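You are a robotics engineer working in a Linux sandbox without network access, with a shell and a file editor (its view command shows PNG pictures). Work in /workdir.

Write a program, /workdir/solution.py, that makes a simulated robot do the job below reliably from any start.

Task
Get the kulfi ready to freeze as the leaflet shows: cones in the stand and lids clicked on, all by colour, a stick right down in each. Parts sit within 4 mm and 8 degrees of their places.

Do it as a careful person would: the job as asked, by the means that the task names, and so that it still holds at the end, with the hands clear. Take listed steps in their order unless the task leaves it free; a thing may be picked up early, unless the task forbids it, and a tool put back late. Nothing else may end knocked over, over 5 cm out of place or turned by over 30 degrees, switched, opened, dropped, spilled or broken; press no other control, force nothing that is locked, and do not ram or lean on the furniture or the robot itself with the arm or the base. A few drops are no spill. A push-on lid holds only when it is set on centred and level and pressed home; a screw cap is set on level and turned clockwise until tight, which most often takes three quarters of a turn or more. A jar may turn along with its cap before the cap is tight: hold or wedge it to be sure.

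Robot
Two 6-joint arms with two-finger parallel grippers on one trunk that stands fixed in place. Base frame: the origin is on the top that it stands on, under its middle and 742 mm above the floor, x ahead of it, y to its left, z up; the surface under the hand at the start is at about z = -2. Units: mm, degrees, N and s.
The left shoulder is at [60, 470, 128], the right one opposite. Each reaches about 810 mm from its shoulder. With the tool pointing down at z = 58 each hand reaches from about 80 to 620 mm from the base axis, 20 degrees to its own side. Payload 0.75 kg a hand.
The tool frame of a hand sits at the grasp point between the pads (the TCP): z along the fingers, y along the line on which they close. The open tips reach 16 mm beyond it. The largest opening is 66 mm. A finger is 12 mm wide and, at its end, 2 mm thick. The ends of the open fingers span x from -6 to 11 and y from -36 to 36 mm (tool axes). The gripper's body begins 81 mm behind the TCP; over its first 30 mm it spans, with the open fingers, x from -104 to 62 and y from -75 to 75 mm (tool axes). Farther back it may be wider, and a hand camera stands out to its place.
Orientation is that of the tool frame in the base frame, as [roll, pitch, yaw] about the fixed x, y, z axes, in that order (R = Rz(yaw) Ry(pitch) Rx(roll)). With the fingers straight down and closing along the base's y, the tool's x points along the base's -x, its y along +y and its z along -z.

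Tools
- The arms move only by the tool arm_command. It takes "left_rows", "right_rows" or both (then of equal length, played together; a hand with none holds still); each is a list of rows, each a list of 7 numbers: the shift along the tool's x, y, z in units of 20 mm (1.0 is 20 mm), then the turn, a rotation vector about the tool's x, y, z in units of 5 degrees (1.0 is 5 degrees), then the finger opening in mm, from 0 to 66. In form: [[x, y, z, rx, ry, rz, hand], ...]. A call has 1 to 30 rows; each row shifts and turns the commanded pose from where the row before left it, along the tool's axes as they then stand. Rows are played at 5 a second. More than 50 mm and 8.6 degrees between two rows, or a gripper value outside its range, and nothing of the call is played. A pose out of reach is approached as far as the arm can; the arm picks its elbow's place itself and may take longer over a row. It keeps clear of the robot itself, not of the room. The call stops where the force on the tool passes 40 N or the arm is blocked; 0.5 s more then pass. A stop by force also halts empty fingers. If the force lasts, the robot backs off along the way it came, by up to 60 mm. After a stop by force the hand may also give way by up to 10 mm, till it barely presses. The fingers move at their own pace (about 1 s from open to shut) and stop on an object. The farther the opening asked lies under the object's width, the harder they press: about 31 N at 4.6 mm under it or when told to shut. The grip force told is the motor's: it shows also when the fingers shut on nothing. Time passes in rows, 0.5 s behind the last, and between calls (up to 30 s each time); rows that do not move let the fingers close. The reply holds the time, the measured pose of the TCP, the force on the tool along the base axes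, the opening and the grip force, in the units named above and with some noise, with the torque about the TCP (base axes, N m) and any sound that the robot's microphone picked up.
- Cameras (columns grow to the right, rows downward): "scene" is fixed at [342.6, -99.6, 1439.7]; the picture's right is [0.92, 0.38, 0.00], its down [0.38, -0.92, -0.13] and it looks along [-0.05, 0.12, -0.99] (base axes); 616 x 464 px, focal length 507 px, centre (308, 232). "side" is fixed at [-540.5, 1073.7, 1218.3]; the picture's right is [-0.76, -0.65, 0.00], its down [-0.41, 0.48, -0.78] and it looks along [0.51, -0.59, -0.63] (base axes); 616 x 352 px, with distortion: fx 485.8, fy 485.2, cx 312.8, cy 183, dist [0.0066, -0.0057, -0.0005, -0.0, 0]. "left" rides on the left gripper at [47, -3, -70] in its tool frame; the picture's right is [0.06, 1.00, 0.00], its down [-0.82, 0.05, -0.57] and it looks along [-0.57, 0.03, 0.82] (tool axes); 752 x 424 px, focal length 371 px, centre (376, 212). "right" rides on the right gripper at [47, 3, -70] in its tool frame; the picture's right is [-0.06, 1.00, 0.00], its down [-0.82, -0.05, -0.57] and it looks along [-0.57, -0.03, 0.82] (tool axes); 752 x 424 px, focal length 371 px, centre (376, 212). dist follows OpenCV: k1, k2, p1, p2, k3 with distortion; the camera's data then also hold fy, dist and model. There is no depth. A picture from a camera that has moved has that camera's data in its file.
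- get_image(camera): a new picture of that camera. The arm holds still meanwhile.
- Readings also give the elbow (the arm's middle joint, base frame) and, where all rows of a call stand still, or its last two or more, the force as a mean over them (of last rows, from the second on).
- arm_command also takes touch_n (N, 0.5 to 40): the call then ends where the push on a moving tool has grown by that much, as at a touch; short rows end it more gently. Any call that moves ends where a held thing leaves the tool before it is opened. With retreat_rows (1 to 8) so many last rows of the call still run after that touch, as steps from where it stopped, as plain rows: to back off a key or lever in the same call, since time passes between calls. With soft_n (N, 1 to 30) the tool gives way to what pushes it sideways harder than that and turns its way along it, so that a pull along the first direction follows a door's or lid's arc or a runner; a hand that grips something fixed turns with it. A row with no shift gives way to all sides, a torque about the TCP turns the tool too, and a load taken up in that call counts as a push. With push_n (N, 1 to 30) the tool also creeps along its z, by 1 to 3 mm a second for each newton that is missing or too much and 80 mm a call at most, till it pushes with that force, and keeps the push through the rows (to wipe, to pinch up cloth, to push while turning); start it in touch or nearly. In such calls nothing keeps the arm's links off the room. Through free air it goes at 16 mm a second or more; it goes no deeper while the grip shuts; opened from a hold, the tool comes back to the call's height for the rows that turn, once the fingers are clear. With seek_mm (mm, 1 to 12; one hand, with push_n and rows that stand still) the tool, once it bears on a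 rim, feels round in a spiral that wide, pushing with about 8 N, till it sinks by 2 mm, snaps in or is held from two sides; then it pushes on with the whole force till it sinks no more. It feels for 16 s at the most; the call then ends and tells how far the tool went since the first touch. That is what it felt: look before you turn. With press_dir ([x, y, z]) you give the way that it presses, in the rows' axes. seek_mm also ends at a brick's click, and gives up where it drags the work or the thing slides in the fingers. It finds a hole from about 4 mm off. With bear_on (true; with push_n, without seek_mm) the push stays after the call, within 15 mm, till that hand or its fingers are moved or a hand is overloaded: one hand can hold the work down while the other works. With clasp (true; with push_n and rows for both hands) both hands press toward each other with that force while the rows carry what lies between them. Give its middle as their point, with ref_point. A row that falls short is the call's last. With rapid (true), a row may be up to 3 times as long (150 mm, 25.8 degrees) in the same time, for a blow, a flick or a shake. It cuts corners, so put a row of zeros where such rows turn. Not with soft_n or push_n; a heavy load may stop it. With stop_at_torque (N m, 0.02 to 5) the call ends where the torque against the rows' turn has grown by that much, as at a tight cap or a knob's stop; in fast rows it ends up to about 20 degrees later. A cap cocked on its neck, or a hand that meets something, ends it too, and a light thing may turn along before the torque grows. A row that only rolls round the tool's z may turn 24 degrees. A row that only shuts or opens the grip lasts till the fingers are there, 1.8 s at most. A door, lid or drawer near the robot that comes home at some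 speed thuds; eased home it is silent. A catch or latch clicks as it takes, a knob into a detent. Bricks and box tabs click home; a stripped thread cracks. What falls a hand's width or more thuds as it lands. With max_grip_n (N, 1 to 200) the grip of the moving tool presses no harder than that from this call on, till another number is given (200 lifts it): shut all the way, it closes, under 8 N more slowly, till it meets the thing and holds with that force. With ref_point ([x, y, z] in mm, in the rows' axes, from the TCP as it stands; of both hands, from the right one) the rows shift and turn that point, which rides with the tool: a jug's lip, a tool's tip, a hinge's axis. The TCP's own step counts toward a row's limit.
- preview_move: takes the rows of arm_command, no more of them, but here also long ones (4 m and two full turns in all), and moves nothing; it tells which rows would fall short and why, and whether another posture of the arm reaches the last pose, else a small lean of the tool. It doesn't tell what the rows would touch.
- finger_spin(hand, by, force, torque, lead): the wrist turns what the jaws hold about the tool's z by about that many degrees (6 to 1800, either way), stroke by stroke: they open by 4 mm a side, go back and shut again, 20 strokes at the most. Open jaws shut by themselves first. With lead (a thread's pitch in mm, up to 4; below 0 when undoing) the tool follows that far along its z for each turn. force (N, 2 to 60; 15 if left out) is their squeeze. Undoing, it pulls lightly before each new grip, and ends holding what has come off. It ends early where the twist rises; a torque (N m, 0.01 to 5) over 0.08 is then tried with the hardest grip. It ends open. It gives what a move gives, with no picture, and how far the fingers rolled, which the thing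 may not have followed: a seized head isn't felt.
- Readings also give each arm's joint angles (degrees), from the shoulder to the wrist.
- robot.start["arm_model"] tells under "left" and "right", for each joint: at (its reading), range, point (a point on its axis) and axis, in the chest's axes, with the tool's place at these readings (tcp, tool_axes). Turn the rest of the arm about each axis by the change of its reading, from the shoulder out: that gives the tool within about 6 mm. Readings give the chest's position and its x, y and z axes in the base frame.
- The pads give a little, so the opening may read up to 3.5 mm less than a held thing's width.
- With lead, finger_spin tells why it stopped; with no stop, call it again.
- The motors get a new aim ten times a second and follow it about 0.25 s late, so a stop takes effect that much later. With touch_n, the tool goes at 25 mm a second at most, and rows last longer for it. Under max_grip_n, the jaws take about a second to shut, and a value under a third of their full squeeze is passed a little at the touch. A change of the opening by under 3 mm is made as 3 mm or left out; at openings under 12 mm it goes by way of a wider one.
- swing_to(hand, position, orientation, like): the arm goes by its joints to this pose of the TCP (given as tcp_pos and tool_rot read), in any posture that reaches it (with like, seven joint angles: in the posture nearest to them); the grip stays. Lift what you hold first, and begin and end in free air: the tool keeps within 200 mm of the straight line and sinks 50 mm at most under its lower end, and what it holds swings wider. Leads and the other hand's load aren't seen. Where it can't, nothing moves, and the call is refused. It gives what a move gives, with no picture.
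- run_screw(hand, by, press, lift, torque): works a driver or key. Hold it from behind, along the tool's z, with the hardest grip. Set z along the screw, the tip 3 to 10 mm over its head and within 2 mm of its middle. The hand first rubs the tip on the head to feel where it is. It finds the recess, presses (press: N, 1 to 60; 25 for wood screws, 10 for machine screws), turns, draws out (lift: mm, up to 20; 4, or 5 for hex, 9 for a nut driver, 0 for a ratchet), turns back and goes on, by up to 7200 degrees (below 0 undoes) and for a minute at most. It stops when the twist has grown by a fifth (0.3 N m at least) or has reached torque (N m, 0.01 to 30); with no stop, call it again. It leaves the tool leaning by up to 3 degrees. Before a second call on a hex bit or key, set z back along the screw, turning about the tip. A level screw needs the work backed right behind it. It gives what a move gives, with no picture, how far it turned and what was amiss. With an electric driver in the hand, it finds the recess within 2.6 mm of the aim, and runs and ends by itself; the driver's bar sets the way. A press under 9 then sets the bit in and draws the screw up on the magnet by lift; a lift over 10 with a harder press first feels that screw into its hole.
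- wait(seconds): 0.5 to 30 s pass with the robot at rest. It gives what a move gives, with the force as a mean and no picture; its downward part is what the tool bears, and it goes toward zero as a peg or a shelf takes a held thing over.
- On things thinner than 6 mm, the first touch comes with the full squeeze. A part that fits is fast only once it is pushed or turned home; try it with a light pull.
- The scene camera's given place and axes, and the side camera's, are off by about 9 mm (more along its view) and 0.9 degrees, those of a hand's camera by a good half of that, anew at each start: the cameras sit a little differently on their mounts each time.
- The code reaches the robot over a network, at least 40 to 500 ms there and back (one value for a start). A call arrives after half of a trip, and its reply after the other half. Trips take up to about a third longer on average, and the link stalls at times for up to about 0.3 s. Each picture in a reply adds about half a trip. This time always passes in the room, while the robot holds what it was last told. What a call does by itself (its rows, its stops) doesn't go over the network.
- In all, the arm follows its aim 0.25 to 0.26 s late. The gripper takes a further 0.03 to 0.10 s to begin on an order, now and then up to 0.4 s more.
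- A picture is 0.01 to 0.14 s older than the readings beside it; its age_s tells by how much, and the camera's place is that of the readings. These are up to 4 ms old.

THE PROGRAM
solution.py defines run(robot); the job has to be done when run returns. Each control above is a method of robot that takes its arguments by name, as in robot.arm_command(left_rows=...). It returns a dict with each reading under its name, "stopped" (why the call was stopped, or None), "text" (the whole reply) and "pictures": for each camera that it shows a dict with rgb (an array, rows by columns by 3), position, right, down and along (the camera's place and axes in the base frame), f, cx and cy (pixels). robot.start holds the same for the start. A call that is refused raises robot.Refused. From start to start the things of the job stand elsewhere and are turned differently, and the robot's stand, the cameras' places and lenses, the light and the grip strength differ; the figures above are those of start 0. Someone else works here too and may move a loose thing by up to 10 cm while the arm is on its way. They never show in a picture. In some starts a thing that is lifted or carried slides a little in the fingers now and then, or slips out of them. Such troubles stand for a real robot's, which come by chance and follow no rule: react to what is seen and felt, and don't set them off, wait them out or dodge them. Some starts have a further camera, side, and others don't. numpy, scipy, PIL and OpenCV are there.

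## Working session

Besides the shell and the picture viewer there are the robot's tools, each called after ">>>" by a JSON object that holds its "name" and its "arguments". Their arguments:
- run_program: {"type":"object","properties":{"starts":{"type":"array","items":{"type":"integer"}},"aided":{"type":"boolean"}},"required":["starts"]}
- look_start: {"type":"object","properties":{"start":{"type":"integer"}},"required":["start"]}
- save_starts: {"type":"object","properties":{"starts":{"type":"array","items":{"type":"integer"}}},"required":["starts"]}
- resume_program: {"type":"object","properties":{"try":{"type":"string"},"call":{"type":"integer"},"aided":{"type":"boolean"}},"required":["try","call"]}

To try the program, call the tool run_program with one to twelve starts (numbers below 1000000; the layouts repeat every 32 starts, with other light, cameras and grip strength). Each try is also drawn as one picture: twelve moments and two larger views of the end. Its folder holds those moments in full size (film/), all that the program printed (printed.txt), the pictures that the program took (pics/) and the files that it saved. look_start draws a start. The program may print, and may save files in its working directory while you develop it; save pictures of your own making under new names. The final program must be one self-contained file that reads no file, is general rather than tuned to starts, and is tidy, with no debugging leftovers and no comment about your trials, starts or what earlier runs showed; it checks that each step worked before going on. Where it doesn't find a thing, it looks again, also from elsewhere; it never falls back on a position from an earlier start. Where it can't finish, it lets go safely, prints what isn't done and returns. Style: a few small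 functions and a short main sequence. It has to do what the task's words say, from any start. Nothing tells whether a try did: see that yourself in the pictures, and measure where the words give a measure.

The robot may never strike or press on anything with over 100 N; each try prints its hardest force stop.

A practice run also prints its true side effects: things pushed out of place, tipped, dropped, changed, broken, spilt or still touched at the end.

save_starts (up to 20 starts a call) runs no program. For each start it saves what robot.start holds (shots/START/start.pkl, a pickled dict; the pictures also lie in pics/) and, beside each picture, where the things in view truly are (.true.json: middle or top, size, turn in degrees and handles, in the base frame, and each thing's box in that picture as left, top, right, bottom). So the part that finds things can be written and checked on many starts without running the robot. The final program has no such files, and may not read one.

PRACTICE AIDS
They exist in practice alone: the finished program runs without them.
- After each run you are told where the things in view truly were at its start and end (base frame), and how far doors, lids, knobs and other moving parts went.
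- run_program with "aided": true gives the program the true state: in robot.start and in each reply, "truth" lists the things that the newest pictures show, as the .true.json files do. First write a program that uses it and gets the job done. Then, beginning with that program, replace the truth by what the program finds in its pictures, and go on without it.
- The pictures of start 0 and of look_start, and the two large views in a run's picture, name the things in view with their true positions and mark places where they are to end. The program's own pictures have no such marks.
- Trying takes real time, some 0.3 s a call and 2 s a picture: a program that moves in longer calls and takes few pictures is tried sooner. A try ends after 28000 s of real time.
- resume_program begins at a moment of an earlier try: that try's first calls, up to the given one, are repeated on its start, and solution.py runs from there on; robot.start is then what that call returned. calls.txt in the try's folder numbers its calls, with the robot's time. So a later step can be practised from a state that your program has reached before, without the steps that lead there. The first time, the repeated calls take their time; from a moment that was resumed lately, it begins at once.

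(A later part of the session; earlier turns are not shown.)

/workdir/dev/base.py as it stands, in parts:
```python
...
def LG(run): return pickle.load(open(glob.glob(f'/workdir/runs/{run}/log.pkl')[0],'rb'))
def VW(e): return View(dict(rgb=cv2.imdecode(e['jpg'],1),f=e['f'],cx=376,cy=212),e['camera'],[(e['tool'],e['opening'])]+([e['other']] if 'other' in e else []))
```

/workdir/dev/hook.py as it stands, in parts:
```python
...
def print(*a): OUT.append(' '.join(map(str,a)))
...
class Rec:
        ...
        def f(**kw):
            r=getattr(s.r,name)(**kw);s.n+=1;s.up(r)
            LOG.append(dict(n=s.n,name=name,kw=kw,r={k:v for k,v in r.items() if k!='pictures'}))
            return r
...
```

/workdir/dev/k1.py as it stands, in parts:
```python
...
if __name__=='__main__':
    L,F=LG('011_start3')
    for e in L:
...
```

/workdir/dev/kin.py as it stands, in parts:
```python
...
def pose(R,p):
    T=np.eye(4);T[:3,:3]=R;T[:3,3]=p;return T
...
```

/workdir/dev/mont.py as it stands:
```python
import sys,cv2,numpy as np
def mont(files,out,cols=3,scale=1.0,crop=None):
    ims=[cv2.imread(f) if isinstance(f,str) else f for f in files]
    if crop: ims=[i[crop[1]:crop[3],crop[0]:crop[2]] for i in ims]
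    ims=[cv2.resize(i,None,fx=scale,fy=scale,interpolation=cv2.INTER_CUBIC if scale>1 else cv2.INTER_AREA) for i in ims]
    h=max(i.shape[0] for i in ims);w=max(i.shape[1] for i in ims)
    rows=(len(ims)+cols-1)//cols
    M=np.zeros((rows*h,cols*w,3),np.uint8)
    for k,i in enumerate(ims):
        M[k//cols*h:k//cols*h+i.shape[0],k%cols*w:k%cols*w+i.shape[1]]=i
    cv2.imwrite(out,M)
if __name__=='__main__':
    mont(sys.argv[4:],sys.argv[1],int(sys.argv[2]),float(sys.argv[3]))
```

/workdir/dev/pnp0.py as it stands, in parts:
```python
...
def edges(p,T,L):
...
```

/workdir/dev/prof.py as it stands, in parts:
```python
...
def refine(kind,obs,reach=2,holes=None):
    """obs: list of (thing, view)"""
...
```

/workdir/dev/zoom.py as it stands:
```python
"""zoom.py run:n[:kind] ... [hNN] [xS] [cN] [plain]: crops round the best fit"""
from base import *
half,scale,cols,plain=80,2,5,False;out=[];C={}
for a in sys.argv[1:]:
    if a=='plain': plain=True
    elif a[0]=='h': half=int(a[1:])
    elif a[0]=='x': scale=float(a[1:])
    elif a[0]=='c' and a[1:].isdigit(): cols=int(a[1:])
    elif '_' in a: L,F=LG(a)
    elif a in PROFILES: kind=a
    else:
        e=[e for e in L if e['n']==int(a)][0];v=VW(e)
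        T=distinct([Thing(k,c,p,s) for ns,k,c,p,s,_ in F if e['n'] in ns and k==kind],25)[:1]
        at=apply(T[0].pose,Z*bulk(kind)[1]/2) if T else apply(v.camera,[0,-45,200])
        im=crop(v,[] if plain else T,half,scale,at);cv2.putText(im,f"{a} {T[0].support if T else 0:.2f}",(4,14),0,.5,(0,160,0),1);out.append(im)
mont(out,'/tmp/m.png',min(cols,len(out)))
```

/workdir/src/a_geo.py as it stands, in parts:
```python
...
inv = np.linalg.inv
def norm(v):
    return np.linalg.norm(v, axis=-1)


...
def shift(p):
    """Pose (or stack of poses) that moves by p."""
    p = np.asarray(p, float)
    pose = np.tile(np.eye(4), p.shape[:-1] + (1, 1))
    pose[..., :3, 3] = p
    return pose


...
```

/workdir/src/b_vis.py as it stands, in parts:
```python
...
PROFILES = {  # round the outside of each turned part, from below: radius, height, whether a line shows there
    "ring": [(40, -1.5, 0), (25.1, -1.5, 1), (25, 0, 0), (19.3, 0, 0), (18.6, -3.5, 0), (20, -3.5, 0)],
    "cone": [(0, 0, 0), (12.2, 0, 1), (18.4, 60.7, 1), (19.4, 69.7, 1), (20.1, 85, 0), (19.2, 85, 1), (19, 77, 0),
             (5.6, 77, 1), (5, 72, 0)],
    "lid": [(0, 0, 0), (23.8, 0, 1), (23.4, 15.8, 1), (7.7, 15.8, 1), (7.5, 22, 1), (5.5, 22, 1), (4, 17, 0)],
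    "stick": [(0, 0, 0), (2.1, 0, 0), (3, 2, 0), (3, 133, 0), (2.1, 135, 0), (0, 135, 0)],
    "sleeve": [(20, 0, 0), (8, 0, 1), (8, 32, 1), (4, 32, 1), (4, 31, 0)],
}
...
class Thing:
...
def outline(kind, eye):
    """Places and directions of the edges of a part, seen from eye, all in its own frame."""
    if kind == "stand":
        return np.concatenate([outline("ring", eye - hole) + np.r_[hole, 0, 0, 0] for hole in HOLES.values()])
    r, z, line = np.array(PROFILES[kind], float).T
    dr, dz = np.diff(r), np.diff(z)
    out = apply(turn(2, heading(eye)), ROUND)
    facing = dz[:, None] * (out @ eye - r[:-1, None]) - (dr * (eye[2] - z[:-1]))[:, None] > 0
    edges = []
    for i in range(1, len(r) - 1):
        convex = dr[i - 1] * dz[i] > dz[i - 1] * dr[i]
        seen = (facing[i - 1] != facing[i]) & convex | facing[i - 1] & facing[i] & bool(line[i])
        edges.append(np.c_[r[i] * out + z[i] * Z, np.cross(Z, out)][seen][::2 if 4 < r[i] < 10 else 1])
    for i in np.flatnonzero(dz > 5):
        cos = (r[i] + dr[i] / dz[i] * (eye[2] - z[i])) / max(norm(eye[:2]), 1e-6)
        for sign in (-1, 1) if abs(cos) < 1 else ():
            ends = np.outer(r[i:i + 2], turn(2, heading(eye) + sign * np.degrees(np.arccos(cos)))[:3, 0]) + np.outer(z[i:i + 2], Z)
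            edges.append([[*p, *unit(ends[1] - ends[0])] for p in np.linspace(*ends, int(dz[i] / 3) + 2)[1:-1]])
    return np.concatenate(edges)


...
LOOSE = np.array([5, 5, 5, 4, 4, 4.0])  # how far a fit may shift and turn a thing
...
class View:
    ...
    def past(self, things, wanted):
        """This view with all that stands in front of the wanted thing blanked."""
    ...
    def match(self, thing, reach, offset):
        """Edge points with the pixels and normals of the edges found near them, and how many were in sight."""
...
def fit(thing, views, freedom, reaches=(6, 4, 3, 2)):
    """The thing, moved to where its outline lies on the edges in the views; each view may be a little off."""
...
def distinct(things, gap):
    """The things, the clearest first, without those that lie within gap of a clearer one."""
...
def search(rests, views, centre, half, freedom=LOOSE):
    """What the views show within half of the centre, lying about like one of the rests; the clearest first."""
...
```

```bash
cd /workdir && python - <<'E'
p='src/b_vis.py';s=open(p).read()
s=s.replace('''    edges = []
    for i in range(1, len(r) - 1):''','''    edges, lip = [], np.flatnonzero(z == z.max())[-1]
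    for i in range(1, len(r) - 1):''')
s=s.replace('''        edges.append(np.c_[r[i] * out''','''        if i > lip:
            share = (z[lip] - z[i]) / max(eye[2] - z[i], 1)
            seen &= norm((r[i] * out * (1 - share) + eye * share)[:, :2]) < r[lip]
        edges.append(np.c_[r[i] * out''')
open(p,'w').write(s)
E
cat > dev/p2.py <<'E'
from prof import *
import base
obs={'cone':[],'lid':[],'stick':[]}
for run in('012_start3','012_start1','012_start12','012_start7'):
    L,F=LG(run);P=[e for e in L if 'jpg' in e];S=Thing('stand',None,P[-1]['stand']);Wv=[i for i,e in enumerate(P) if 'watch' in e['where']]
    for i in Wv[::2]:
        T=[Thing(k,c,p,sunk=48 if k=='cone' and p[2,3]<S.pose[2,3]-30 else 92 if k=='stick' and p[2,3]<S.pose[2,3] else 0) for k,c,p in P[i]['things']];vs=[]
        for e in P[i:i+2]:
            v=VW(e);f=search([S],[v.past(T,Thing('stand',None,shift(-1000*Z)))],S.middle,12,2*LOOSE) if 0 else [fit(S,[v.past(T,Thing('stand',None,shift(-1000*Z)))],2*LOOSE,(7,6,5,4,3,2))]
            if f[0].support>.72: vs.append(VW(dict(e,camera=S.pose@inv(f[0].pose)@e['camera'],tool=S.pose@inv(f[0].pose)@e['tool'])))
        if len(vs)<2: continue
        for t in T:
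            if norm((t.middle-S.middle)[:2])<100:
                w=[v.past(T,t) for v in vs];f=fit(t,w,LOOSE,(7,6,4,3,2))
                if f.support>.6 and min(v.match(f,2,0)[3] for v in w)>45 and len(obs[t.kind])<34 and (t.sunk==0 or np.random.rand()<.4):
                    for v in w: v.rgb=None
                    obs[t.kind].append([f,w])
for kind,O in obs.items():
    print(kind,len(O))
    if not O: continue
    for it in range(10):
        m=refine(kind,[(f,v) for f,w in O for v in w],3 if it<5 else 2)
        for o in O: o[0]=fit(o[0],o[1],LOOSE,(3,2))
        if it in(0,4,9): print(round(m,3),np.mean([o[0].support for o in O]).round(3),PROFILES[kind][:,:2].round(2).tolist())
E
OMP_NUM_THREADS=1 timeout 550 python -u dev/p2.py; python dev/zoom.py 012_start1 lid h62 x3 c4 241 243 327 330 cone 241 243 327 330
```

```text
cone 13
1.018 0.684 [[0.0, 0.0], [11.86, 0.0], [18.63, 60.65], [19.72, 69.42], [19.62, 85.0], [19.25, 85.0], [19.0, 76.62], [5.68, 76.62], [5.0, 72.0]]
0.596 0.799 [[0.0, 0.0], [11.51, 0.0], [19.06, 60.44], [20.32, 69.41], [19.42, 85.0], [19.33, 85.0], [19.0, 76.34], [5.77, 76.34], [5.0, 72.0]]
0.564 0.782 [[0.0, 0.0], [10.48, 0.0], [19.64, 61.36], [20.76, 70.23], [19.29, 85.0], [19.11, 85.0], [19.0, 76.59], [5.67, 76.59], [5.0, 72.0]]
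lid 17
0.55 0.771 [[0.0, 0.0], [23.7, 0.0], [23.2, 15.81], [7.69, 15.81], [7.48, 22.0], [5.49, 22.0], [4.0, 17.0]]
0.482 0.77 [[0.0, 0.0], [23.61, 0.0], [23.1, 15.89], [7.72, 15.89], [7.43, 22.0], [5.51, 22.0], [4.0, 17.0]]
0.471 0.766 [[0.0, 0.0], [23.59, 0.0], [23.05, 15.94], [7.71, 15.94], [7.45, 22.0], [5.52, 22.0], [4.0, 17.0]]
stick 1
0.273 0.933 [[0.0, 0.0], [1.97, 0.0], [2.98, 2.03], [2.77, 133.0], [2.1, 135.0], [0.0, 135.0]]
0.142 0.933 [[0.0, 0.0], [1.77, 0.0], [2.99, 2.39], [2.77, 133.0], [2.1, 135.0], [0.0, 135.0]]
0.141 0.933 [[0.0, 0.0], [1.72, 0.0], [3.0, 2.45], [2.76, 133.0], [2.1, 135.0], [0.0, 135.0]]
```

View /tmp/m.png

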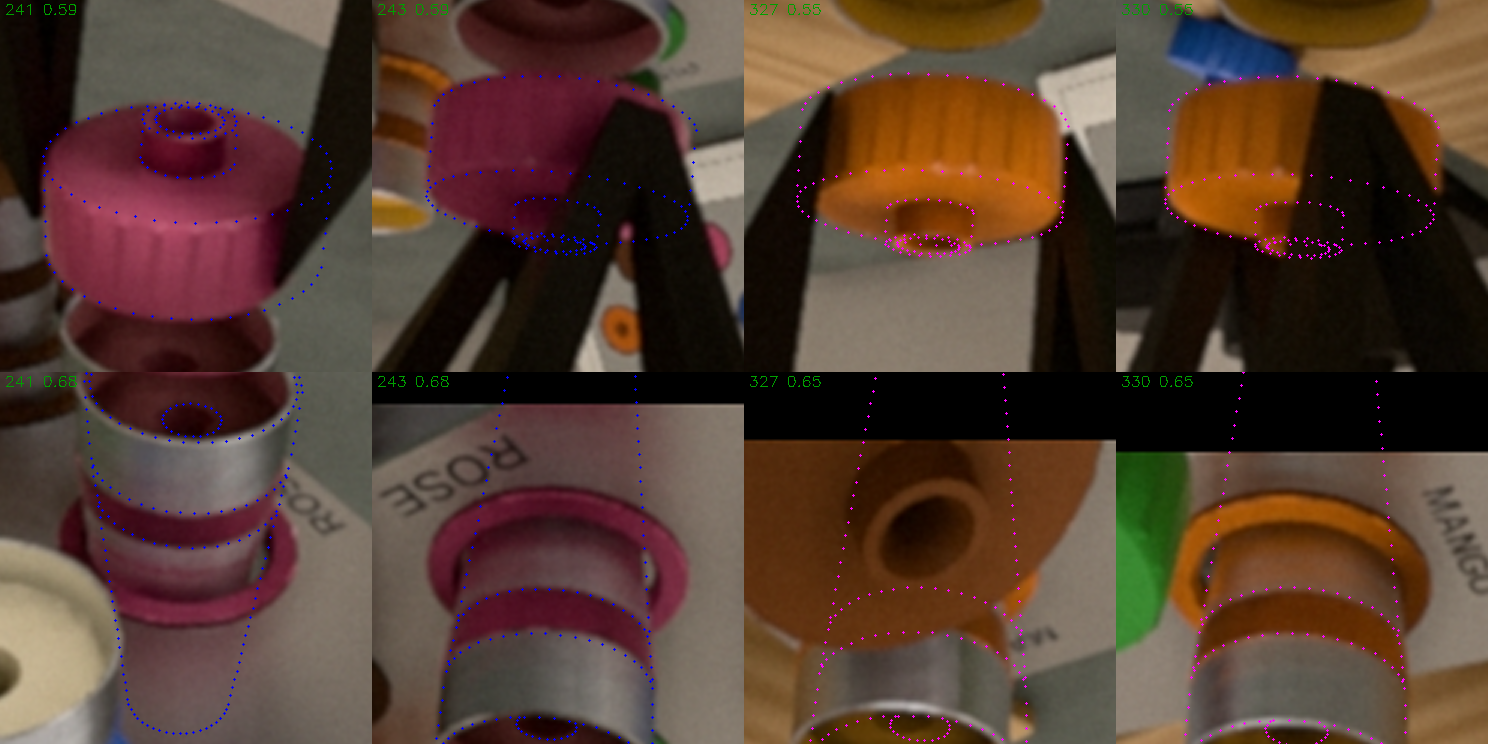

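```bash
cd /workdir && cat > dev/p3.py <<'E'
from prof import *
PROFILES['cone']=[(0,0,0),(12,0,1),(18.4,60.5,0),(19,60.5,1),(20.1,69.5,1),(19.5,69.5,0),(19.5,85,1),(18.7,85,1),(18.7,76.5,0),(5.7,76.5,1),(5,72,0)]
O=[]
for run in('012_start3','012_start1','012_start12','012_start7','011_start3'):
    L,F=LG(run);P=[e for e in L if 'jpg' in e and 105<e['n']<252];S=P[-1]['stand']
    for e in P:
        T=distinct([Thing(k,c,p,s) for ns,k,c,p,s,_ in F if e['n'] in ns and k=='cone'],25)[:1]
        if T:
            t=min([Thing(k,c,p) for k,c,p in e['things']],key=lambda x:norm(x.middle-T[0].middle));t.sunk=50 if t.pose[2,3]<S[2,3]-30 and norm((t.pose-S)[:2,3])<100 else 0
            v=VW(e);v.rgb=None;f=max([fit(replace(t,pose=p),[v],LOOSE,(8,6,4,3,2)) for p in(t.pose,T[0].pose)],key=lambda t:t.support)
            if f.support>.55: O.append([f,v])
print(len(O))
for it in range(16):
    m=refine('cone',O,3 if it<6 else 2)
    for o in O: o[0]=fit(o[0],[o[1]],LOOSE,(3,2))
    if it in(0,5,10,15): print(round(m,3),np.mean([o[0].support for o in O]).round(3),PROFILES['cone'][:,:2].round(2).tolist())
E
OMP_NUM_THREADS=1 timeout 550 python -u dev/p3.py;python dev/zoom.py 012_start3 cone plain h95 x4 c2 164 011_start3 h95 227
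```

```text
78
0.489 0.714 [[0.0, 0.0], [12.01, 0.0], [18.61, 60.59], [19.08, 60.59], [20.1, 69.47], [20.17, 69.47], [19.4, 85.0], [18.84, 85.0], [18.7, 76.55], [5.69, 76.55], [5.0, 72.0]]
0.285 0.717 [[0.0, 0.0], [12.26, 0.0], [18.99, 60.63], [19.15, 60.63], [20.17, 69.41], [20.05, 69.41], [19.13, 85.0], [19.13, 85.0], [18.7, 76.71], [5.73, 76.71], [5.0, 72.0]]
0.293 0.703 [[0.0, 0.0], [12.39, 0.0], [19.06, 60.63], [19.28, 60.63], [20.17, 69.42], [20.22, 69.42], [19.4, 85.0], [19.42, 85.0], [18.7, 76.58], [5.78, 76.58], [5.0, 72.0]]
0.293 0.661 [[0.0, 0.0], [12.47, 0.0], [19.13, 60.65], [19.39, 60.65], [20.32, 69.49], [20.23, 69.49], [20.09, 85.0], [20.63, 85.0], [18.7, 76.3], [5.77, 76.3], [5.0, 72.0]]
```

View /tmp/m.png

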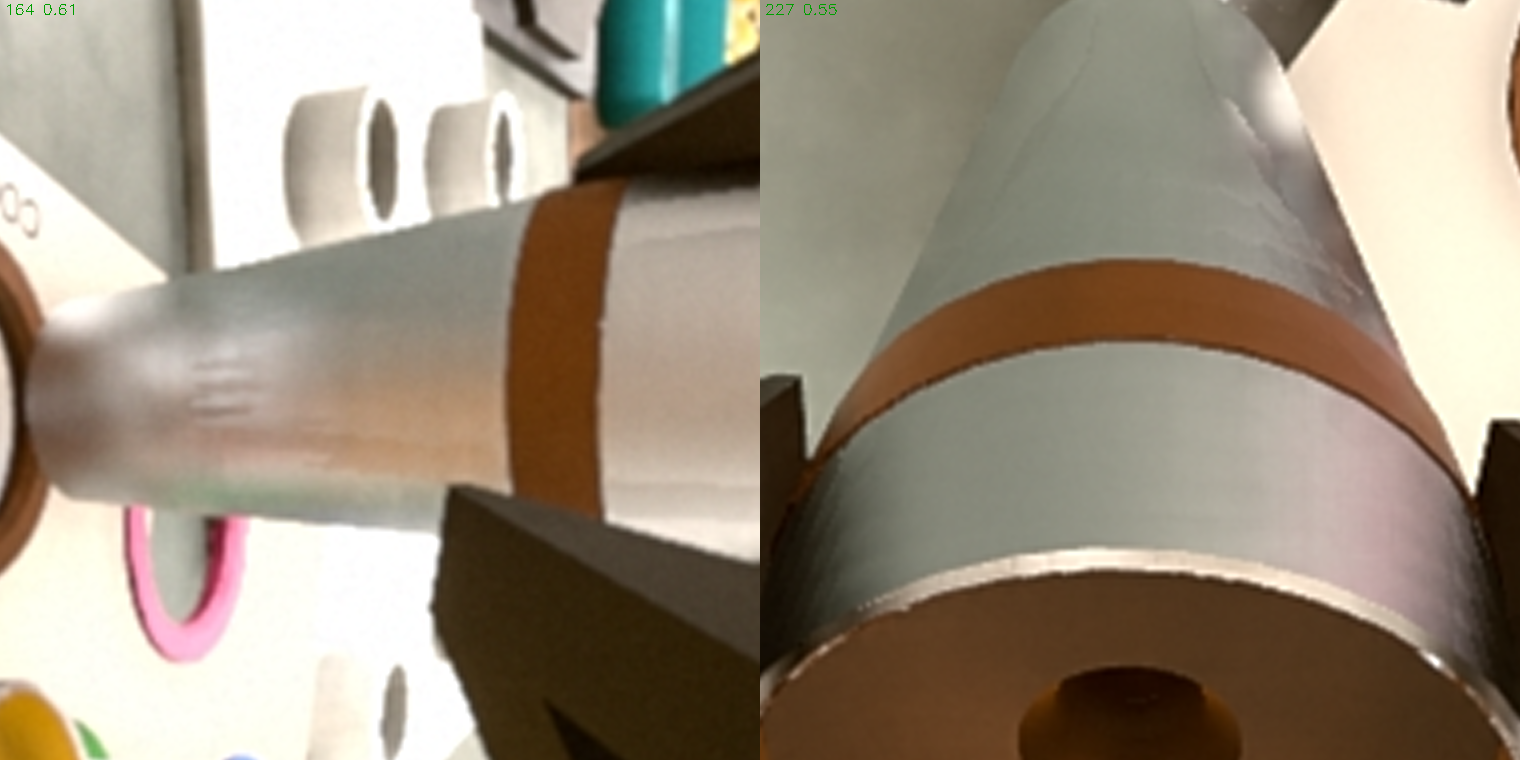

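```bash
cd /workdir && python - <<'E'
p='src/b_vis.py';s=open(p).read()
a=s.index('    "cone": [');b=s.index('    "sleeve"')
s=s[:a]+'''    "cone": [(0, 0, 0), (12.1, 0, 1), (19, 60.6, 1), (20.1, 69.5, 1), (20, 84, 0), (19.1, 85, 1), (19, 76.6, 0),
             (5.7, 76.6, 1), (3.6, 72, 0)],
    "lid": [(0, 0, 0), (23.6, 0, 1), (23.1, 15.9, 1), (7.7, 15.9, 1), (7.5, 22, 1), (5.5, 22, 1), (4, 17, 0)],
    "stick": [(0, 0, 0), (1.9, 0, 0), (3, 2.2, 0), (3, 132.8, 0), (1.9, 135, 0), (0, 135, 0)],
'''+s[b:]
open(p,'w').write(s)
p='dev/p2.py';s=open(p).read()
s=s.replace("    if not O: continue\n","    if not O: continue\n    print('depth ratio',np.percentile([norm(fit(f,[v],LOOSE,(3,2,2)).middle-v.eye)/norm(f.middle-v.eye) for f,w in O for v in w],[10,25,50,75,90])*100)\n")
open(p,'w').write(s)
E
OMP_NUM_THREADS=1 timeout 550 python -u dev/p2.py | cut -c1-200;  python dev/show.py 012_start3 378 401 402 405 433 434 s.65
```

```text
cone 14
depth ratio [ 98.98  99.14  99.44 100.05 100.27]
0.882 0.773 [[0.0, 0.0], [11.73, 0.0], [19.4, 60.74], [20.45, 69.53], [19.91, 84.1], [19.2, 85.0], [19.0, 76.21], [5.68, 76.21], [3.6, 72.0]]
0.635 0.774 [[0.0, 0.0], [11.25, 0.0], [19.65, 61.16], [20.58, 69.92], [20.03, 83.17], [19.08, 85.0], [19.0, 76.35], [5.74, 76.35], [3.6, 72.0]]
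0.541 0.77 [[0.0, 0.0], [11.08, 0.0], [19.62, 61.07], [20.53, 69.82], [20.13, 82.86], [19.07, 85.0], [19.0, 76.37], [5.74, 76.37], [3.6, 72.0]]
lid 19
depth ratio [ 99.15  99.8  100.11 100.35 100.77]
0.494 0.767 [[0.0, 0.0], [23.6, 0.0], [23.13, 15.84], [7.66, 15.84], [7.47, 22.0], [5.47, 22.0], [4.0, 17.0]]
0.521 0.767 [[0.0, 0.0], [23.59, 0.0], [23.17, 15.86], [7.7, 15.86], [7.46, 22.0], [5.49, 22.0], [4.0, 17.0]]
0.495 0.767 [[0.0, 0.0], [23.61, 0.0], [23.12, 15.86], [7.7, 15.86], [7.5, 22.0], [5.49, 22.0], [4.0, 17.0]]
stick 1
depth ratio [103.22 103.39 103.68 103.96 104.14]
0.34 0.933 [[0.0, 0.0], [1.76, 0.0], [2.97, 2.26], [2.77, 132.8], [1.9, 135.0], [0.0, 135.0]]
0.134 0.928 [[0.0, 0.0], [1.64, 0.0], [2.97, 2.44], [2.76, 132.8], [1.9, 135.0], [0.0, 135.0]]
0.145 0.928 [[0.0, 0.0], [1.6, 0.0], [2.97, 2.53], [2.76, 132.8], [1.9, 135.0], [0.0, 135.0]]
```

View /tmp/m.png

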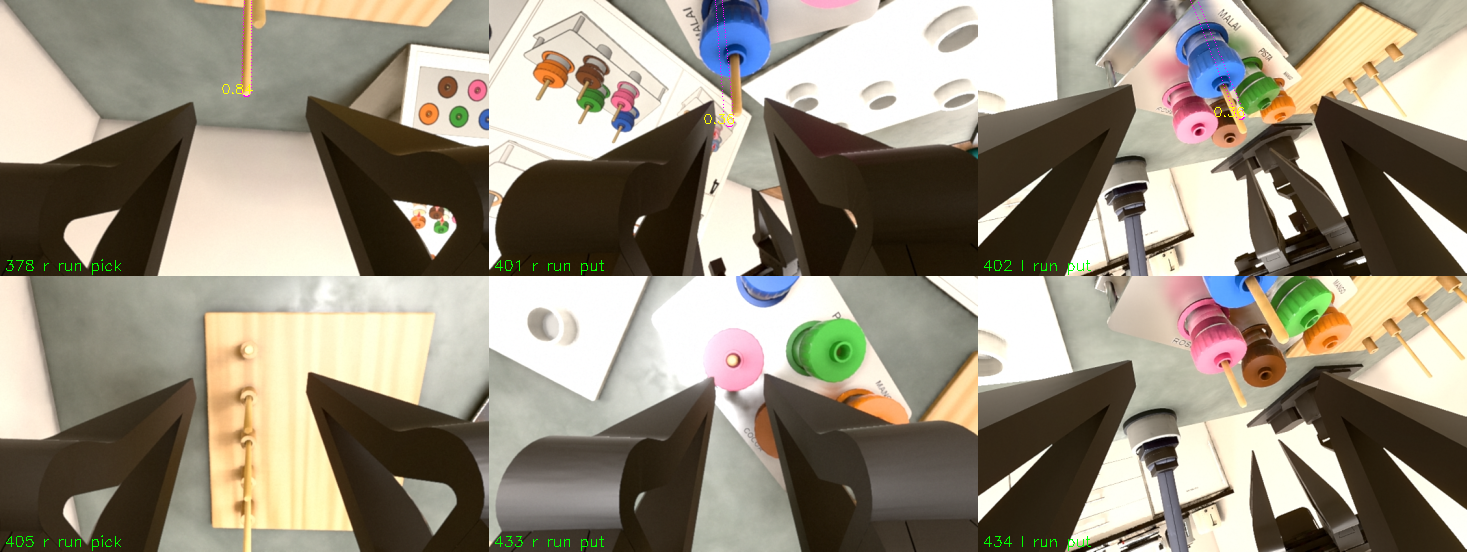

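```bash
cd /workdir && cat mk.sh && wc src/* dev/*.py && cat src/a_geo.py
```

```text
#!/bin/bash
# mk.sh [experiment] : development build; mk.sh final : clean build
cd /workdir
if [ "$1" = final ]; then cat src/*.py > solution.py; else cat src/*.py $1 dev/hook.py > solution.py; fi
python -c "import solution" && wc -l solution.py
   123    648   4524 src/a_geo.py
   222   1762  12927 src/b_vis.py
   252   1598  12909 src/c_arm.py
   172   1145   8562 src/d_job.py
    21     53    901 dev/a1.py
    24     63   1087 dev/a2.py
    10     35    703 dev/b1.py
     8     43    415 dev/b2.py
    17     35    908 dev/b3.py
    22     88   1588 dev/base.py
    12     74    942 dev/c2.py
    10     51    697 dev/c3.py
    43    128   2177 dev/cal0.py
    44    140   2461 dev/cal1.py
    20     53    877 dev/e1.py
    25     65   1117 dev/e2.py
    51    139   2463 dev/e3.py
    12     19    576 dev/e4.py
    50    112   2166 dev/hook.py
    13     47    690 dev/k1.py
    47    117   2565 dev/kin.py
     5     32    329 dev/ld.py
    88    340   7187 dev/mock.py
    13     51    695 dev/mont.py
    12     32    615 dev/mounts.py
    15     83    963 dev/moves.py
    32    126   1881 dev/off.py
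     6     43    447 dev/oor.py
    25    143   1703 dev/p2.py
    16     80   1068 dev/p3.py
     9     48    712 dev/path.py
    66    151   3533 dev/pnp0.py
    22     56   1286 dev/prof.py
    27     83   1281 dev/rob.py
    21     68   1489 dev/s1.py
    18     77   1038 dev/s2.py
    16     58   1337 dev/s3.py
    18    100   1233 dev/show.py
     9     45    388 dev/t1.py
    15     53    680 dev/t2.py
    44    158   2645 dev/t3.py
    18     47    843 dev/t4.py
    13     53    684 dev/t5.py
     5     38    399 dev/t6.py
    20    133   1625 dev/t7.py
    16     85   1005 dev/truth.py
    36    110   2064 dev/vis0.py
    19     40   1123 dev/x1.py
    64    200   4812 dev/x2.py
    49    162   3515 dev/x3.py
    14     39    810 dev/x4.py
    16     80    820 dev/zoom.py
  1945   9229 109465 total
"""Kulfi job: cones into the stand, lids clicked on, a stick down in each, all by colour."""
from copy import copy
from dataclasses import dataclass, replace
from itertools import combinations, product

import cv2
import numpy as np
from scipy.optimize import linear_sum_assignment
from scipy.spatial.distance import cdist
from scipy.spatial.transform import Rotation

# ---------------------------------------------------------------- geometry (mm, degrees)

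X, Y, Z = np.eye(3)
inv = np.linalg.inv


def norm(v):
    return np.linalg.norm(v, axis=-1)


def unit(v):
    return v / np.maximum(norm(v), 1e-9)[..., None]


def shift(p):
    """Pose (or stack of poses) that moves by p."""
    p = np.asarray(p, float)
    pose = np.tile(np.eye(4), p.shape[:-1] + (1, 1))
    pose[..., :3, 3] = p
    return pose


def turn(axis, angle):
    """Pose (or stack of poses) that turns about axis 0, 1 or 2."""
    a, i, j = np.radians(angle), (axis + 1) % 3, (axis + 2) % 3
    pose = np.tile(np.eye(4), np.shape(a) + (1, 1))
    pose[..., i, i] = pose[..., j, j] = np.cos(a)
    pose[..., j, i], pose[..., i, j] = np.sin(a), -np.sin(a)
    return pose


def to_pose(step):
    """Pose of a shift and a rotation vector."""
    step = np.array(step, float)
    pose = shift(step[..., :3])
    pose[..., :3, :3] = Rotation.from_rotvec(step[..., 3:], degrees=True).as_matrix()
    return pose


def to_step(pose):
    spin = Rotation.from_matrix(pose[..., :3, :3]).as_rotvec(degrees=True)
    return np.concatenate([pose[..., :3, 3], spin], -1)


def apply(pose, points):
    points = np.asarray(points, float)
    if points.ndim == 1:
        return pose[..., :3, :3] @ points + pose[..., :3, 3]
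    return points @ np.swapaxes(pose[..., :3, :3], -1, -2) + pose[..., None, :3, 3]


def along(axis, origin):
    """Pose with its z on the axis and its y level."""
    z = unit(axis)
    return shift(origin) @ turn(2, heading(z)) @ turn(1, np.degrees(np.arccos(np.clip(z[..., 2], -1, 1))))


def heading(v):
    return np.degrees(np.arctan2(v[..., 1], v[..., 0]))


def lean(pose):
    return np.degrees(np.arccos(np.clip(pose[..., 2, 2], -1, 1)))


def grid(*axes):
    return [a.ravel() for a in np.meshgrid(*axes, indexing="ij")]


# ---------------------------------------------------------------- arm model

LOW = np.array([-175, -104, 22, -175, 12, -175.0])
HIGH = np.array([175, 70, 160, 175, 126, 175.0])
UPPER_ARM, CRANK, FOREARM, HAND = 305.85, 11.23, 300.0, 199.75
DROOP = np.array([0, 0.5, 0.55, 0, 0, 0])
# Expected size of an arm's errors: camera mount, joint zeros, footing, give under gravity.
ERROR_SIZE = np.r_[6, 6, 6, 0.4, 0.4, 0.4, 2, 1.5, 1.5, 3, 3, 3, 4, 4, 3, 0.4, 0.4, 0.05, 0.3, 0.5, 0.5]


def forward(q):
    """Elbow, wrist and tool poses, seen from the shoulder."""
    q = np.moveaxis(q, -1, 0)
    elbow = turn(2, q[0]) @ turn(1, q[1] + CRANK) @ shift(UPPER_ARM * Z)
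    wrist = elbow @ turn(1, q[2] - CRANK) @ shift(FOREARM * Z)
    return elbow, wrist, wrist @ turn(2, q[3]) @ turn(1, q[4]) @ turn(2, q[5]) @ shift(HAND * Z)


def inverse(tool):
    """Joint angles for tool poses seen from the shoulder; out of reach, the elbow is under its limit."""
    wrist = apply(tool, -HAND * Z)
    cos = np.clip((norm(wrist) ** 2 - UPPER_ARM ** 2 - FOREARM ** 2) / (2 * UPPER_ARM * FOREARM), -1, 1)
    bend = np.arccos(cos)
    upper = np.arctan2(norm(wrist[..., :2]), wrist[..., 2]) - np.arctan2(FOREARM * np.sin(bend), UPPER_ARM + FOREARM * cos)
    m = turn(1, -np.degrees(upper + bend)) @ turn(2, -heading(wrist)) @ tool
    q = [np.radians(heading(wrist)), upper, bend, np.arctan2(m[..., 1, 2], m[..., 0, 2]),
         np.arccos(np.clip(m[..., 2, 2], -1, 1)), np.arctan2(m[..., 2, 1], -m[..., 2, 0])]
    return np.degrees(np.stack(q, -1)) + [0, -CRANK, CRANK, 0, 0, 0]


def joint_error(q, errors):
    """How far the links truly stand from the motors' readings."""
    a = np.radians(np.moveaxis(q, -1, 0))
    sin, cos = np.sin(a[1] + a[2]), np.cos(a[1] + a[2])
    elbow = 3.5 * sin + 0.7 * (cos * np.cos(a[3]) * np.sin(a[4]) + sin * np.cos(a[4]))
    load = [0 * sin, elbow + 5.9 * np.sin(a[1] + 0.2) - 5, elbow - 3.5, -0.7 * sin * np.sin(a[3]) * np.sin(a[4]),
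            0.7 * (cos * np.sin(a[4]) + sin * np.cos(a[3]) * np.cos(a[4])), 0 * sin]
    return errors[6:12] + np.stack(load, -1) * np.r_[0, errors[17:], 0]


def friction(q):
    """How far short of its command each joint stops."""
    return np.array([0.13, 0.88, 0.25, 0.13, 0.25, 0.1]) + np.maximum(q, -30) * [0, 0.01, 0, 0, 0, 0]
```

```bash
cd /workdir && cat src/b_vis.py
```

```text
def solve(residual, sizes, rounds=4):
    """Values of about the given sizes that make the residual small, heeding outliers little."""
    x, steps = np.zeros(len(sizes)), np.eye(len(sizes))
    for _ in range(rounds):
        r = residual(x * sizes)
        slope = np.array([(residual((x + 1e-3 * step) * sizes) - r) / 1e-3 for step in steps])
        weight = 1 / (1 + (r / max(1, 2 * np.median(np.abs(np.r_[r, 0])))) ** 2)
        x -= np.linalg.solve(slope * weight @ slope.T + steps, slope * weight @ r + x)
    return x * sizes


# ---------------------------------------------------------------- the parts

HUES = {"blue": -139, "pink": -18, "green": 118, "brown": 21, "orange": 23}
FILLING_HUES = [43, -2, 74, 23, 39]
HOLES = dict(zip(HUES, np.array([[-77.5, 32.4, 0], [-38.75, -32.4, 0], [0, 32.4, 0], [38.75, -32.4, 0], [77.5, 32.4, 0]])))
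STAND_SIZE = np.array([230, 150, 54.0])
PROFILES = {  # round the outside of each turned part, from below: radius, height, whether a line shows there
    "ring": [(40, -1.5, 0), (25.1, -1.5, 1), (25, 0, 0), (19.3, 0, 0), (18.6, -3.5, 0), (20, -3.5, 0)],
    "cone": [(0, 0, 0), (12.1, 0, 1), (19, 60.6, 1), (20.1, 69.5, 1), (20, 84, 0), (19.1, 85, 1), (19, 76.6, 0),
             (5.7, 76.6, 1), (3.6, 72, 0)],
    "lid": [(0, 0, 0), (23.6, 0, 1), (23.1, 15.9, 1), (7.7, 15.9, 1), (7.5, 22, 1), (5.5, 22, 1), (4, 17, 0)],
    "stick": [(0, 0, 0), (1.9, 0, 0), (3, 2.2, 0), (3, 132.8, 0), (1.9, 135, 0), (0, 135, 0)],
    "sleeve": [(20, 0, 0), (8, 0, 1), (8, 32, 1), (4, 32, 1), (4, 31, 0)],
}
ROUND = turn(2, np.arange(3.75, 360, 7.5))[:, :3, 0]
MIDDLE = {"stand": 0, "ring": 0, "cone": 70, "lid": 11, "stick": 67.5, "sleeve": 32}


@dataclass(eq=False)
class Thing:
    kind: str
    colour: str
    pose: np.ndarray
    support: float = 0.0  # the share of its outline that the pictures bear out
    sunk: float = 0.0  # how much of its height is hidden in what it stands in

    @property
    def middle(self):
        return apply(self.pose, MIDDLE[self.kind] * Z)

    @property
    def filling_up(self):
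        return self.kind == "cone" and lean(self.pose) < 45


def outline(kind, eye):
    """Places and directions of the edges of a part, seen from eye, all in its own frame."""
    if kind == "stand":
        return np.concatenate([outline("ring", eye - hole) + np.r_[hole, 0, 0, 0] for hole in HOLES.values()])
    r, z, line = np.array(PROFILES[kind], float).T
    dr, dz = np.diff(r), np.diff(z)
    out = apply(turn(2, heading(eye)), ROUND)
    facing = dz[:, None] * (out @ eye - r[:-1, None]) - (dr * (eye[2] - z[:-1]))[:, None] > 0
    edges, lip = [], np.flatnonzero(z == z.max())[-1]
    for i in range(1, len(r) - 1):
        convex = dr[i - 1] * dz[i] > dz[i - 1] * dr[i]
        seen = (facing[i - 1] != facing[i]) & convex | facing[i - 1] & facing[i] & bool(line[i])
        if i > lip:
            share = (z[lip] - z[i]) / max(eye[2] - z[i], 1)
            seen &= norm((r[i] * out * (1 - share) + eye * share)[:, :2]) < r[lip]
        edges.append(np.c_[r[i] * out + z[i] * Z, np.cross(Z, out)][seen][::2 if 4 < r[i] < 10 else 1])
    for i in np.flatnonzero(dz > 5):
        cos = (r[i] + dr[i] / dz[i] * (eye[2] - z[i])) / max(norm(eye[:2]), 1e-6)
        for sign in (-1, 1) if abs(cos) < 1 else ():
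            ends = np.outer(r[i:i + 2], turn(2, heading(eye) + sign * np.degrees(np.arccos(cos)))[:3, 0]) + np.outer(z[i:i + 2], Z)
            edges.append([[*p, *unit(ends[1] - ends[0])] for p in np.linspace(*ends, int(dz[i] / 3) + 2)[1:-1]])
    return np.concatenate(edges)


# ---------------------------------------------------------------- pictures

OPPONENT = np.float32([[0.25, 0.25, 0.25], [1, -0.5, -0.5], [0, 0.866, -0.866]])
LOOSE = np.array([5, 5, 5, 4, 4, 4.0])  # how far a fit may shift and turn a thing


def sample(image, pixels):
    if not pixels.size:
        return np.zeros(pixels.shape[:2] + image.shape[2:])
    return cv2.remap(image, np.float32(pixels), None, cv2.INTER_LINEAR, borderValue=(np.nan,) * 3)


class View:
    """A hand camera's picture in brightness and two colour axes, with the fingers blanked."""

    def __init__(self, picture, camera, hands):
        self.rgb, self.camera, self.eye = picture["rgb"], camera, camera[:3, 3]
        self.f, self.centre = picture["f"], np.array([picture["cx"], picture["cy"]]) - 0.5
        self.image = cv2.GaussianBlur(np.float32(self.rgb), (0, 0), 0.7) @ OPPONENT.T
        dark = np.uint8(cv2.blur(self.rgb, (3, 3)).max(2) < 75)
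        fingers = np.zeros_like(dark)
        for (tool, opening), side in product(hands, (-1, 1)):
            corners = [[x, side * (opening / 2 + y), z] for z, wide, thick in ((19, 9, 6), (-25, 15, 30), (-45, 18, 48))
                       for x in (-wide, wide) for y in (-3, thick)]
            cv2.fillConvexPoly(fingers, cv2.convexHull(np.int32(self.project(apply(tool, corners)))), 1)
        self.image[cv2.dilate(fingers & dark, np.ones((5, 5), np.uint8)) > 0] = np.nan
        gx, gy = (cv2.Sobel(self.image, -1, *order, scale=1 / 8) for order in ((1, 0), (0, 1)))
        xx, xy, yy = (gx * gx).sum(2), (gx * gy).sum(2), (gy * gy).sum(2)
        self.grain = np.dstack([xx - yy, 2 * xy]) / (xx + yy + 12)[..., None]  # edge direction, as a doubled angle

    def project(self, points, shifts=None):
        """Pixels of the points; with shifts, of each point under each shift."""
        local = (points - self.eye) @ self.camera[:3, :3]
        x, y, z = local.T if shifts is None else np.float32(local).T[..., None] + np.float32(shifts @ self.camera[:3, :3]).T[:, None]
        scale = self.f / np.maximum(z, 1)
        return np.stack([x * scale + float(self.centre[0]), y * scale + float(self.centre[1])], -1)

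    def past(self, things, wanted):
        """This view with all that stands in front of the wanted thing blanked."""
        view, hidden = copy(self), np.zeros(self.rgb.shape[:2], np.uint8)
        for thing in things:
            if norm(thing.middle - self.eye) < norm(wanted.middle - self.eye) and apply(inv(self.camera), thing.middle)[2] > 70:
                body = np.concatenate([ROUND * (r + 1) + Z * max(z, thing.sunk) for r, z, _ in PROFILES[thing.kind][1:]])
                cv2.fillConvexPoly(hidden, cv2.convexHull(np.int32(self.project(apply(thing.pose, body)))), 1)
        view.image, view.grain = (np.where(hidden[..., None], np.float32("nan"), layer) for layer in (self.image, self.grain))
        return view

    def paint(self, thing, shifts):
        """Picture values round the thing's coloured face."""
        (r0, z0, _), (r1, z1, _) = PROFILES[thing.kind][6:8] if thing.filling_up else PROFILES[thing.kind][2:4]
        points = apply(thing.pose, ROUND[::3] * (r0 + r1) / 2 + Z * (z0 + z1) / 2)
        normals = unit(ROUND[::3] * (z1 - z0) - Z * (r1 - r0)) @ thing.pose[:3, :3].T
        return sample(self.image, self.project(points[(unit(self.eye - points) * normals).sum(1) > 0.2], shifts))

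    def expect(self, thing):
        """The thing's edge points in the room, and their normals in the picture."""
        edges = outline(thing.kind, apply(inv(thing.pose), self.eye))
        edges = edges[edges[:, 2] > thing.sunk] if thing.sunk else edges
        points, ahead = apply(thing.pose, edges[:, :3]), apply(thing.pose, edges[:, :3] + edges[:, 3:])
        return points, unit(self.project(ahead) - self.project(points))[:, ::-1] * [1, -1]

    def agreement(self, pixels, normals):
        """1 where an edge with that normal runs, about 0 elsewhere, nan out of sight."""
        grain, (nx, ny) = sample(self.grain, pixels), normals.T[..., None]
        return grain[..., 0] * (nx * nx - ny * ny) + grain[..., 1] * 2 * nx * ny

    def match(self, thing, reach, offset):
        """Edge points with the pixels and normals of the edges found near them, and how many were in sight."""
        points, normals = self.expect(thing)
        pixels, steps = self.project(points) + offset, np.arange(-reach - 1, reach + 1.1, 0.5)
        lines = pixels[:, None] + normals[:, None] * steps[:, None]
        strip, agree = sample(self.image, lines), self.agreement(lines, normals)[:, 2:-2]
        slope = norm(strip[:, 2:] - strip[:, :-2])
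        a, b, c = slope[:, :-2], slope[:, 1:-1], slope[:, 2:]
        merit = np.where((b >= a) & (b > c) & (agree > 0.2), np.sqrt(b) / (1 + (2 * steps[2:-2] / reach) ** 2), 0)
        found = np.flatnonzero(merit.any(1))
        best = found, merit.argmax(1)[found]
        peak = steps[2:-2][best[1]] + (a - c)[best] / (a - 2 * b + c)[best] / 4
        return points[found], pixels[found] + normals[found] * peak[:, None], normals[found], np.isfinite(agree).all(1).sum()


def fit(thing, views, freedom, reaches=(6, 4, 3, 2)):
    """The thing, moved to where its outline lies on the edges in the views; each view may be a little off."""
    thing, offsets = replace(thing), np.zeros((len(views), 2))
    start, pivot = thing.pose, shift(thing.middle)

    def misses(x):
        moved = pivot @ to_pose(x[:6]) @ inv(pivot) @ start @ inv(thing.pose)
        return np.concatenate([((view.project(apply(moved, points)) + offset - pixels) * normals).sum(1) / 0.6
                               for view, offset, (points, pixels, normals, _) in zip(views, x[6:].reshape(-1, 2), matches)])

    for reach in reaches:
        matches = [view.match(thing, reach, offset) for view, offset in zip(views, offsets)]
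        x = solve(misses, np.r_[freedom, [1.0 * (len(views) > 1)] * offsets.size])
        thing.support = np.sum(np.abs(misses(x)) < 1.7) / (sum(match[3] for match in matches) + 15)
        thing.pose, offsets = pivot @ to_pose(x[:6]) @ inv(pivot) @ start, x[6:].reshape(-1, 2)
    return thing


def sweep(thing, views, half):
    """The thing, slid level by up to half to the places where the views show its outline with a colour in it."""
    ticks = np.arange(-half, half + 0.1, 1 if half < 20 else 2)
    shifts, score = np.c_[*grid(ticks, ticks, 0)], np.zeros((len(ticks), len(ticks)))
    light, a, b = np.concatenate([view.paint(thing, shifts) for view in views]).T
    coloured = thing.filling_up | ((a * a + b * b > (10 + 0.2 * light) ** 2).sum(1) > 0.4 * np.isfinite(light).sum(1))
    if not coloured.any():
        return []
    agree = np.concatenate([view.agreement(view.project(points[::2], shifts[coloured]), normals[::2])
                            for view in views for points, normals in [view.expect(thing)]])
    score.flat[coloured] = np.nansum(agree, 0) / (np.isfinite(agree).sum(0) + 20)
    peaks = np.flatnonzero((score == cv2.dilate(score, np.ones((9, 9)))) & (score > 0.1))
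    return [replace(thing, pose=shift(shifts[i]) @ thing.pose, support=score.flat[i]) for i in peaks]


def shade(thing, views):
    """Brightness, strength and hue of the colour that the views show on the thing."""
    values = np.concatenate([view.paint(thing, np.zeros((1, 3)))[:, 0] for view in views])
    colour = np.nanmedian(np.r_[values, [[0, 0, 0]]], 0)
    return colour[0], norm(colour[1:]), heading(colour[1:])


def distinct(things, gap):
    """The things, the clearest first, without those that lie within gap of a clearer one."""
    kept = []
    for thing in sorted(things, key=lambda thing: -thing.support)[:150]:
        if all(norm(thing.middle - other.middle) > gap for other in kept):
            kept.append(thing)
    return kept


def search(rests, views, centre, half, freedom=LOOSE):
    """What the views show within half of the centre, lying about like one of the rests; the clearest first."""
    count = int(np.ceil(half / 36))
    ticks = (np.arange(count) * 2 + 1) * half / count - half
    rough = [thing for tile in np.c_[*grid(ticks, ticks, 0)] + centre for rest in rests for thing in
             sweep(replace(rest, pose=shift((tile - rest.middle) * [1, 1, 0]) @ rest.pose), views, half / count + 1)]
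    return distinct([fit(thing, views, freedom) for thing in distinct(rough, 3)[:5 * count]], 25)


def find_stand(view, near, half):
    """The stand, from at least two of the rings whose hues can't be mistaken."""
    rings = [replace(ring, colour=colour) for ring in search([Thing("ring", None, shift(near))], [view], near, half + 85)
             for colour in ("blue", "pink", "green") if ring.support > 0.5 and abs(shade(ring, [view])[2] - HUES[colour]) < 22]
    stands = []
    for a, b in combinations(rings[:4], 2):
        holes, pixels = [HOLES[a.colour], HOLES[b.colour]], view.project(np.array([a.middle, b.middle]))
        pose = shift(a.middle) @ turn(2, heading(b.middle - a.middle) - heading(holes[1] - holes[0])) @ shift(-holes[0])
        x = solve(lambda x: (view.project(apply(pose @ to_pose(x), holes)) - pixels).ravel(), 2 * LOOSE)
        stands.append(fit(Thing("stand", None, pose @ to_pose(x)), [view], 2 * LOOSE, (6, 5, 4, 3, 2)))
    return max((stand for stand in stands if stand.support > 0.75), key=lambda stand: stand.support, default=None)
```

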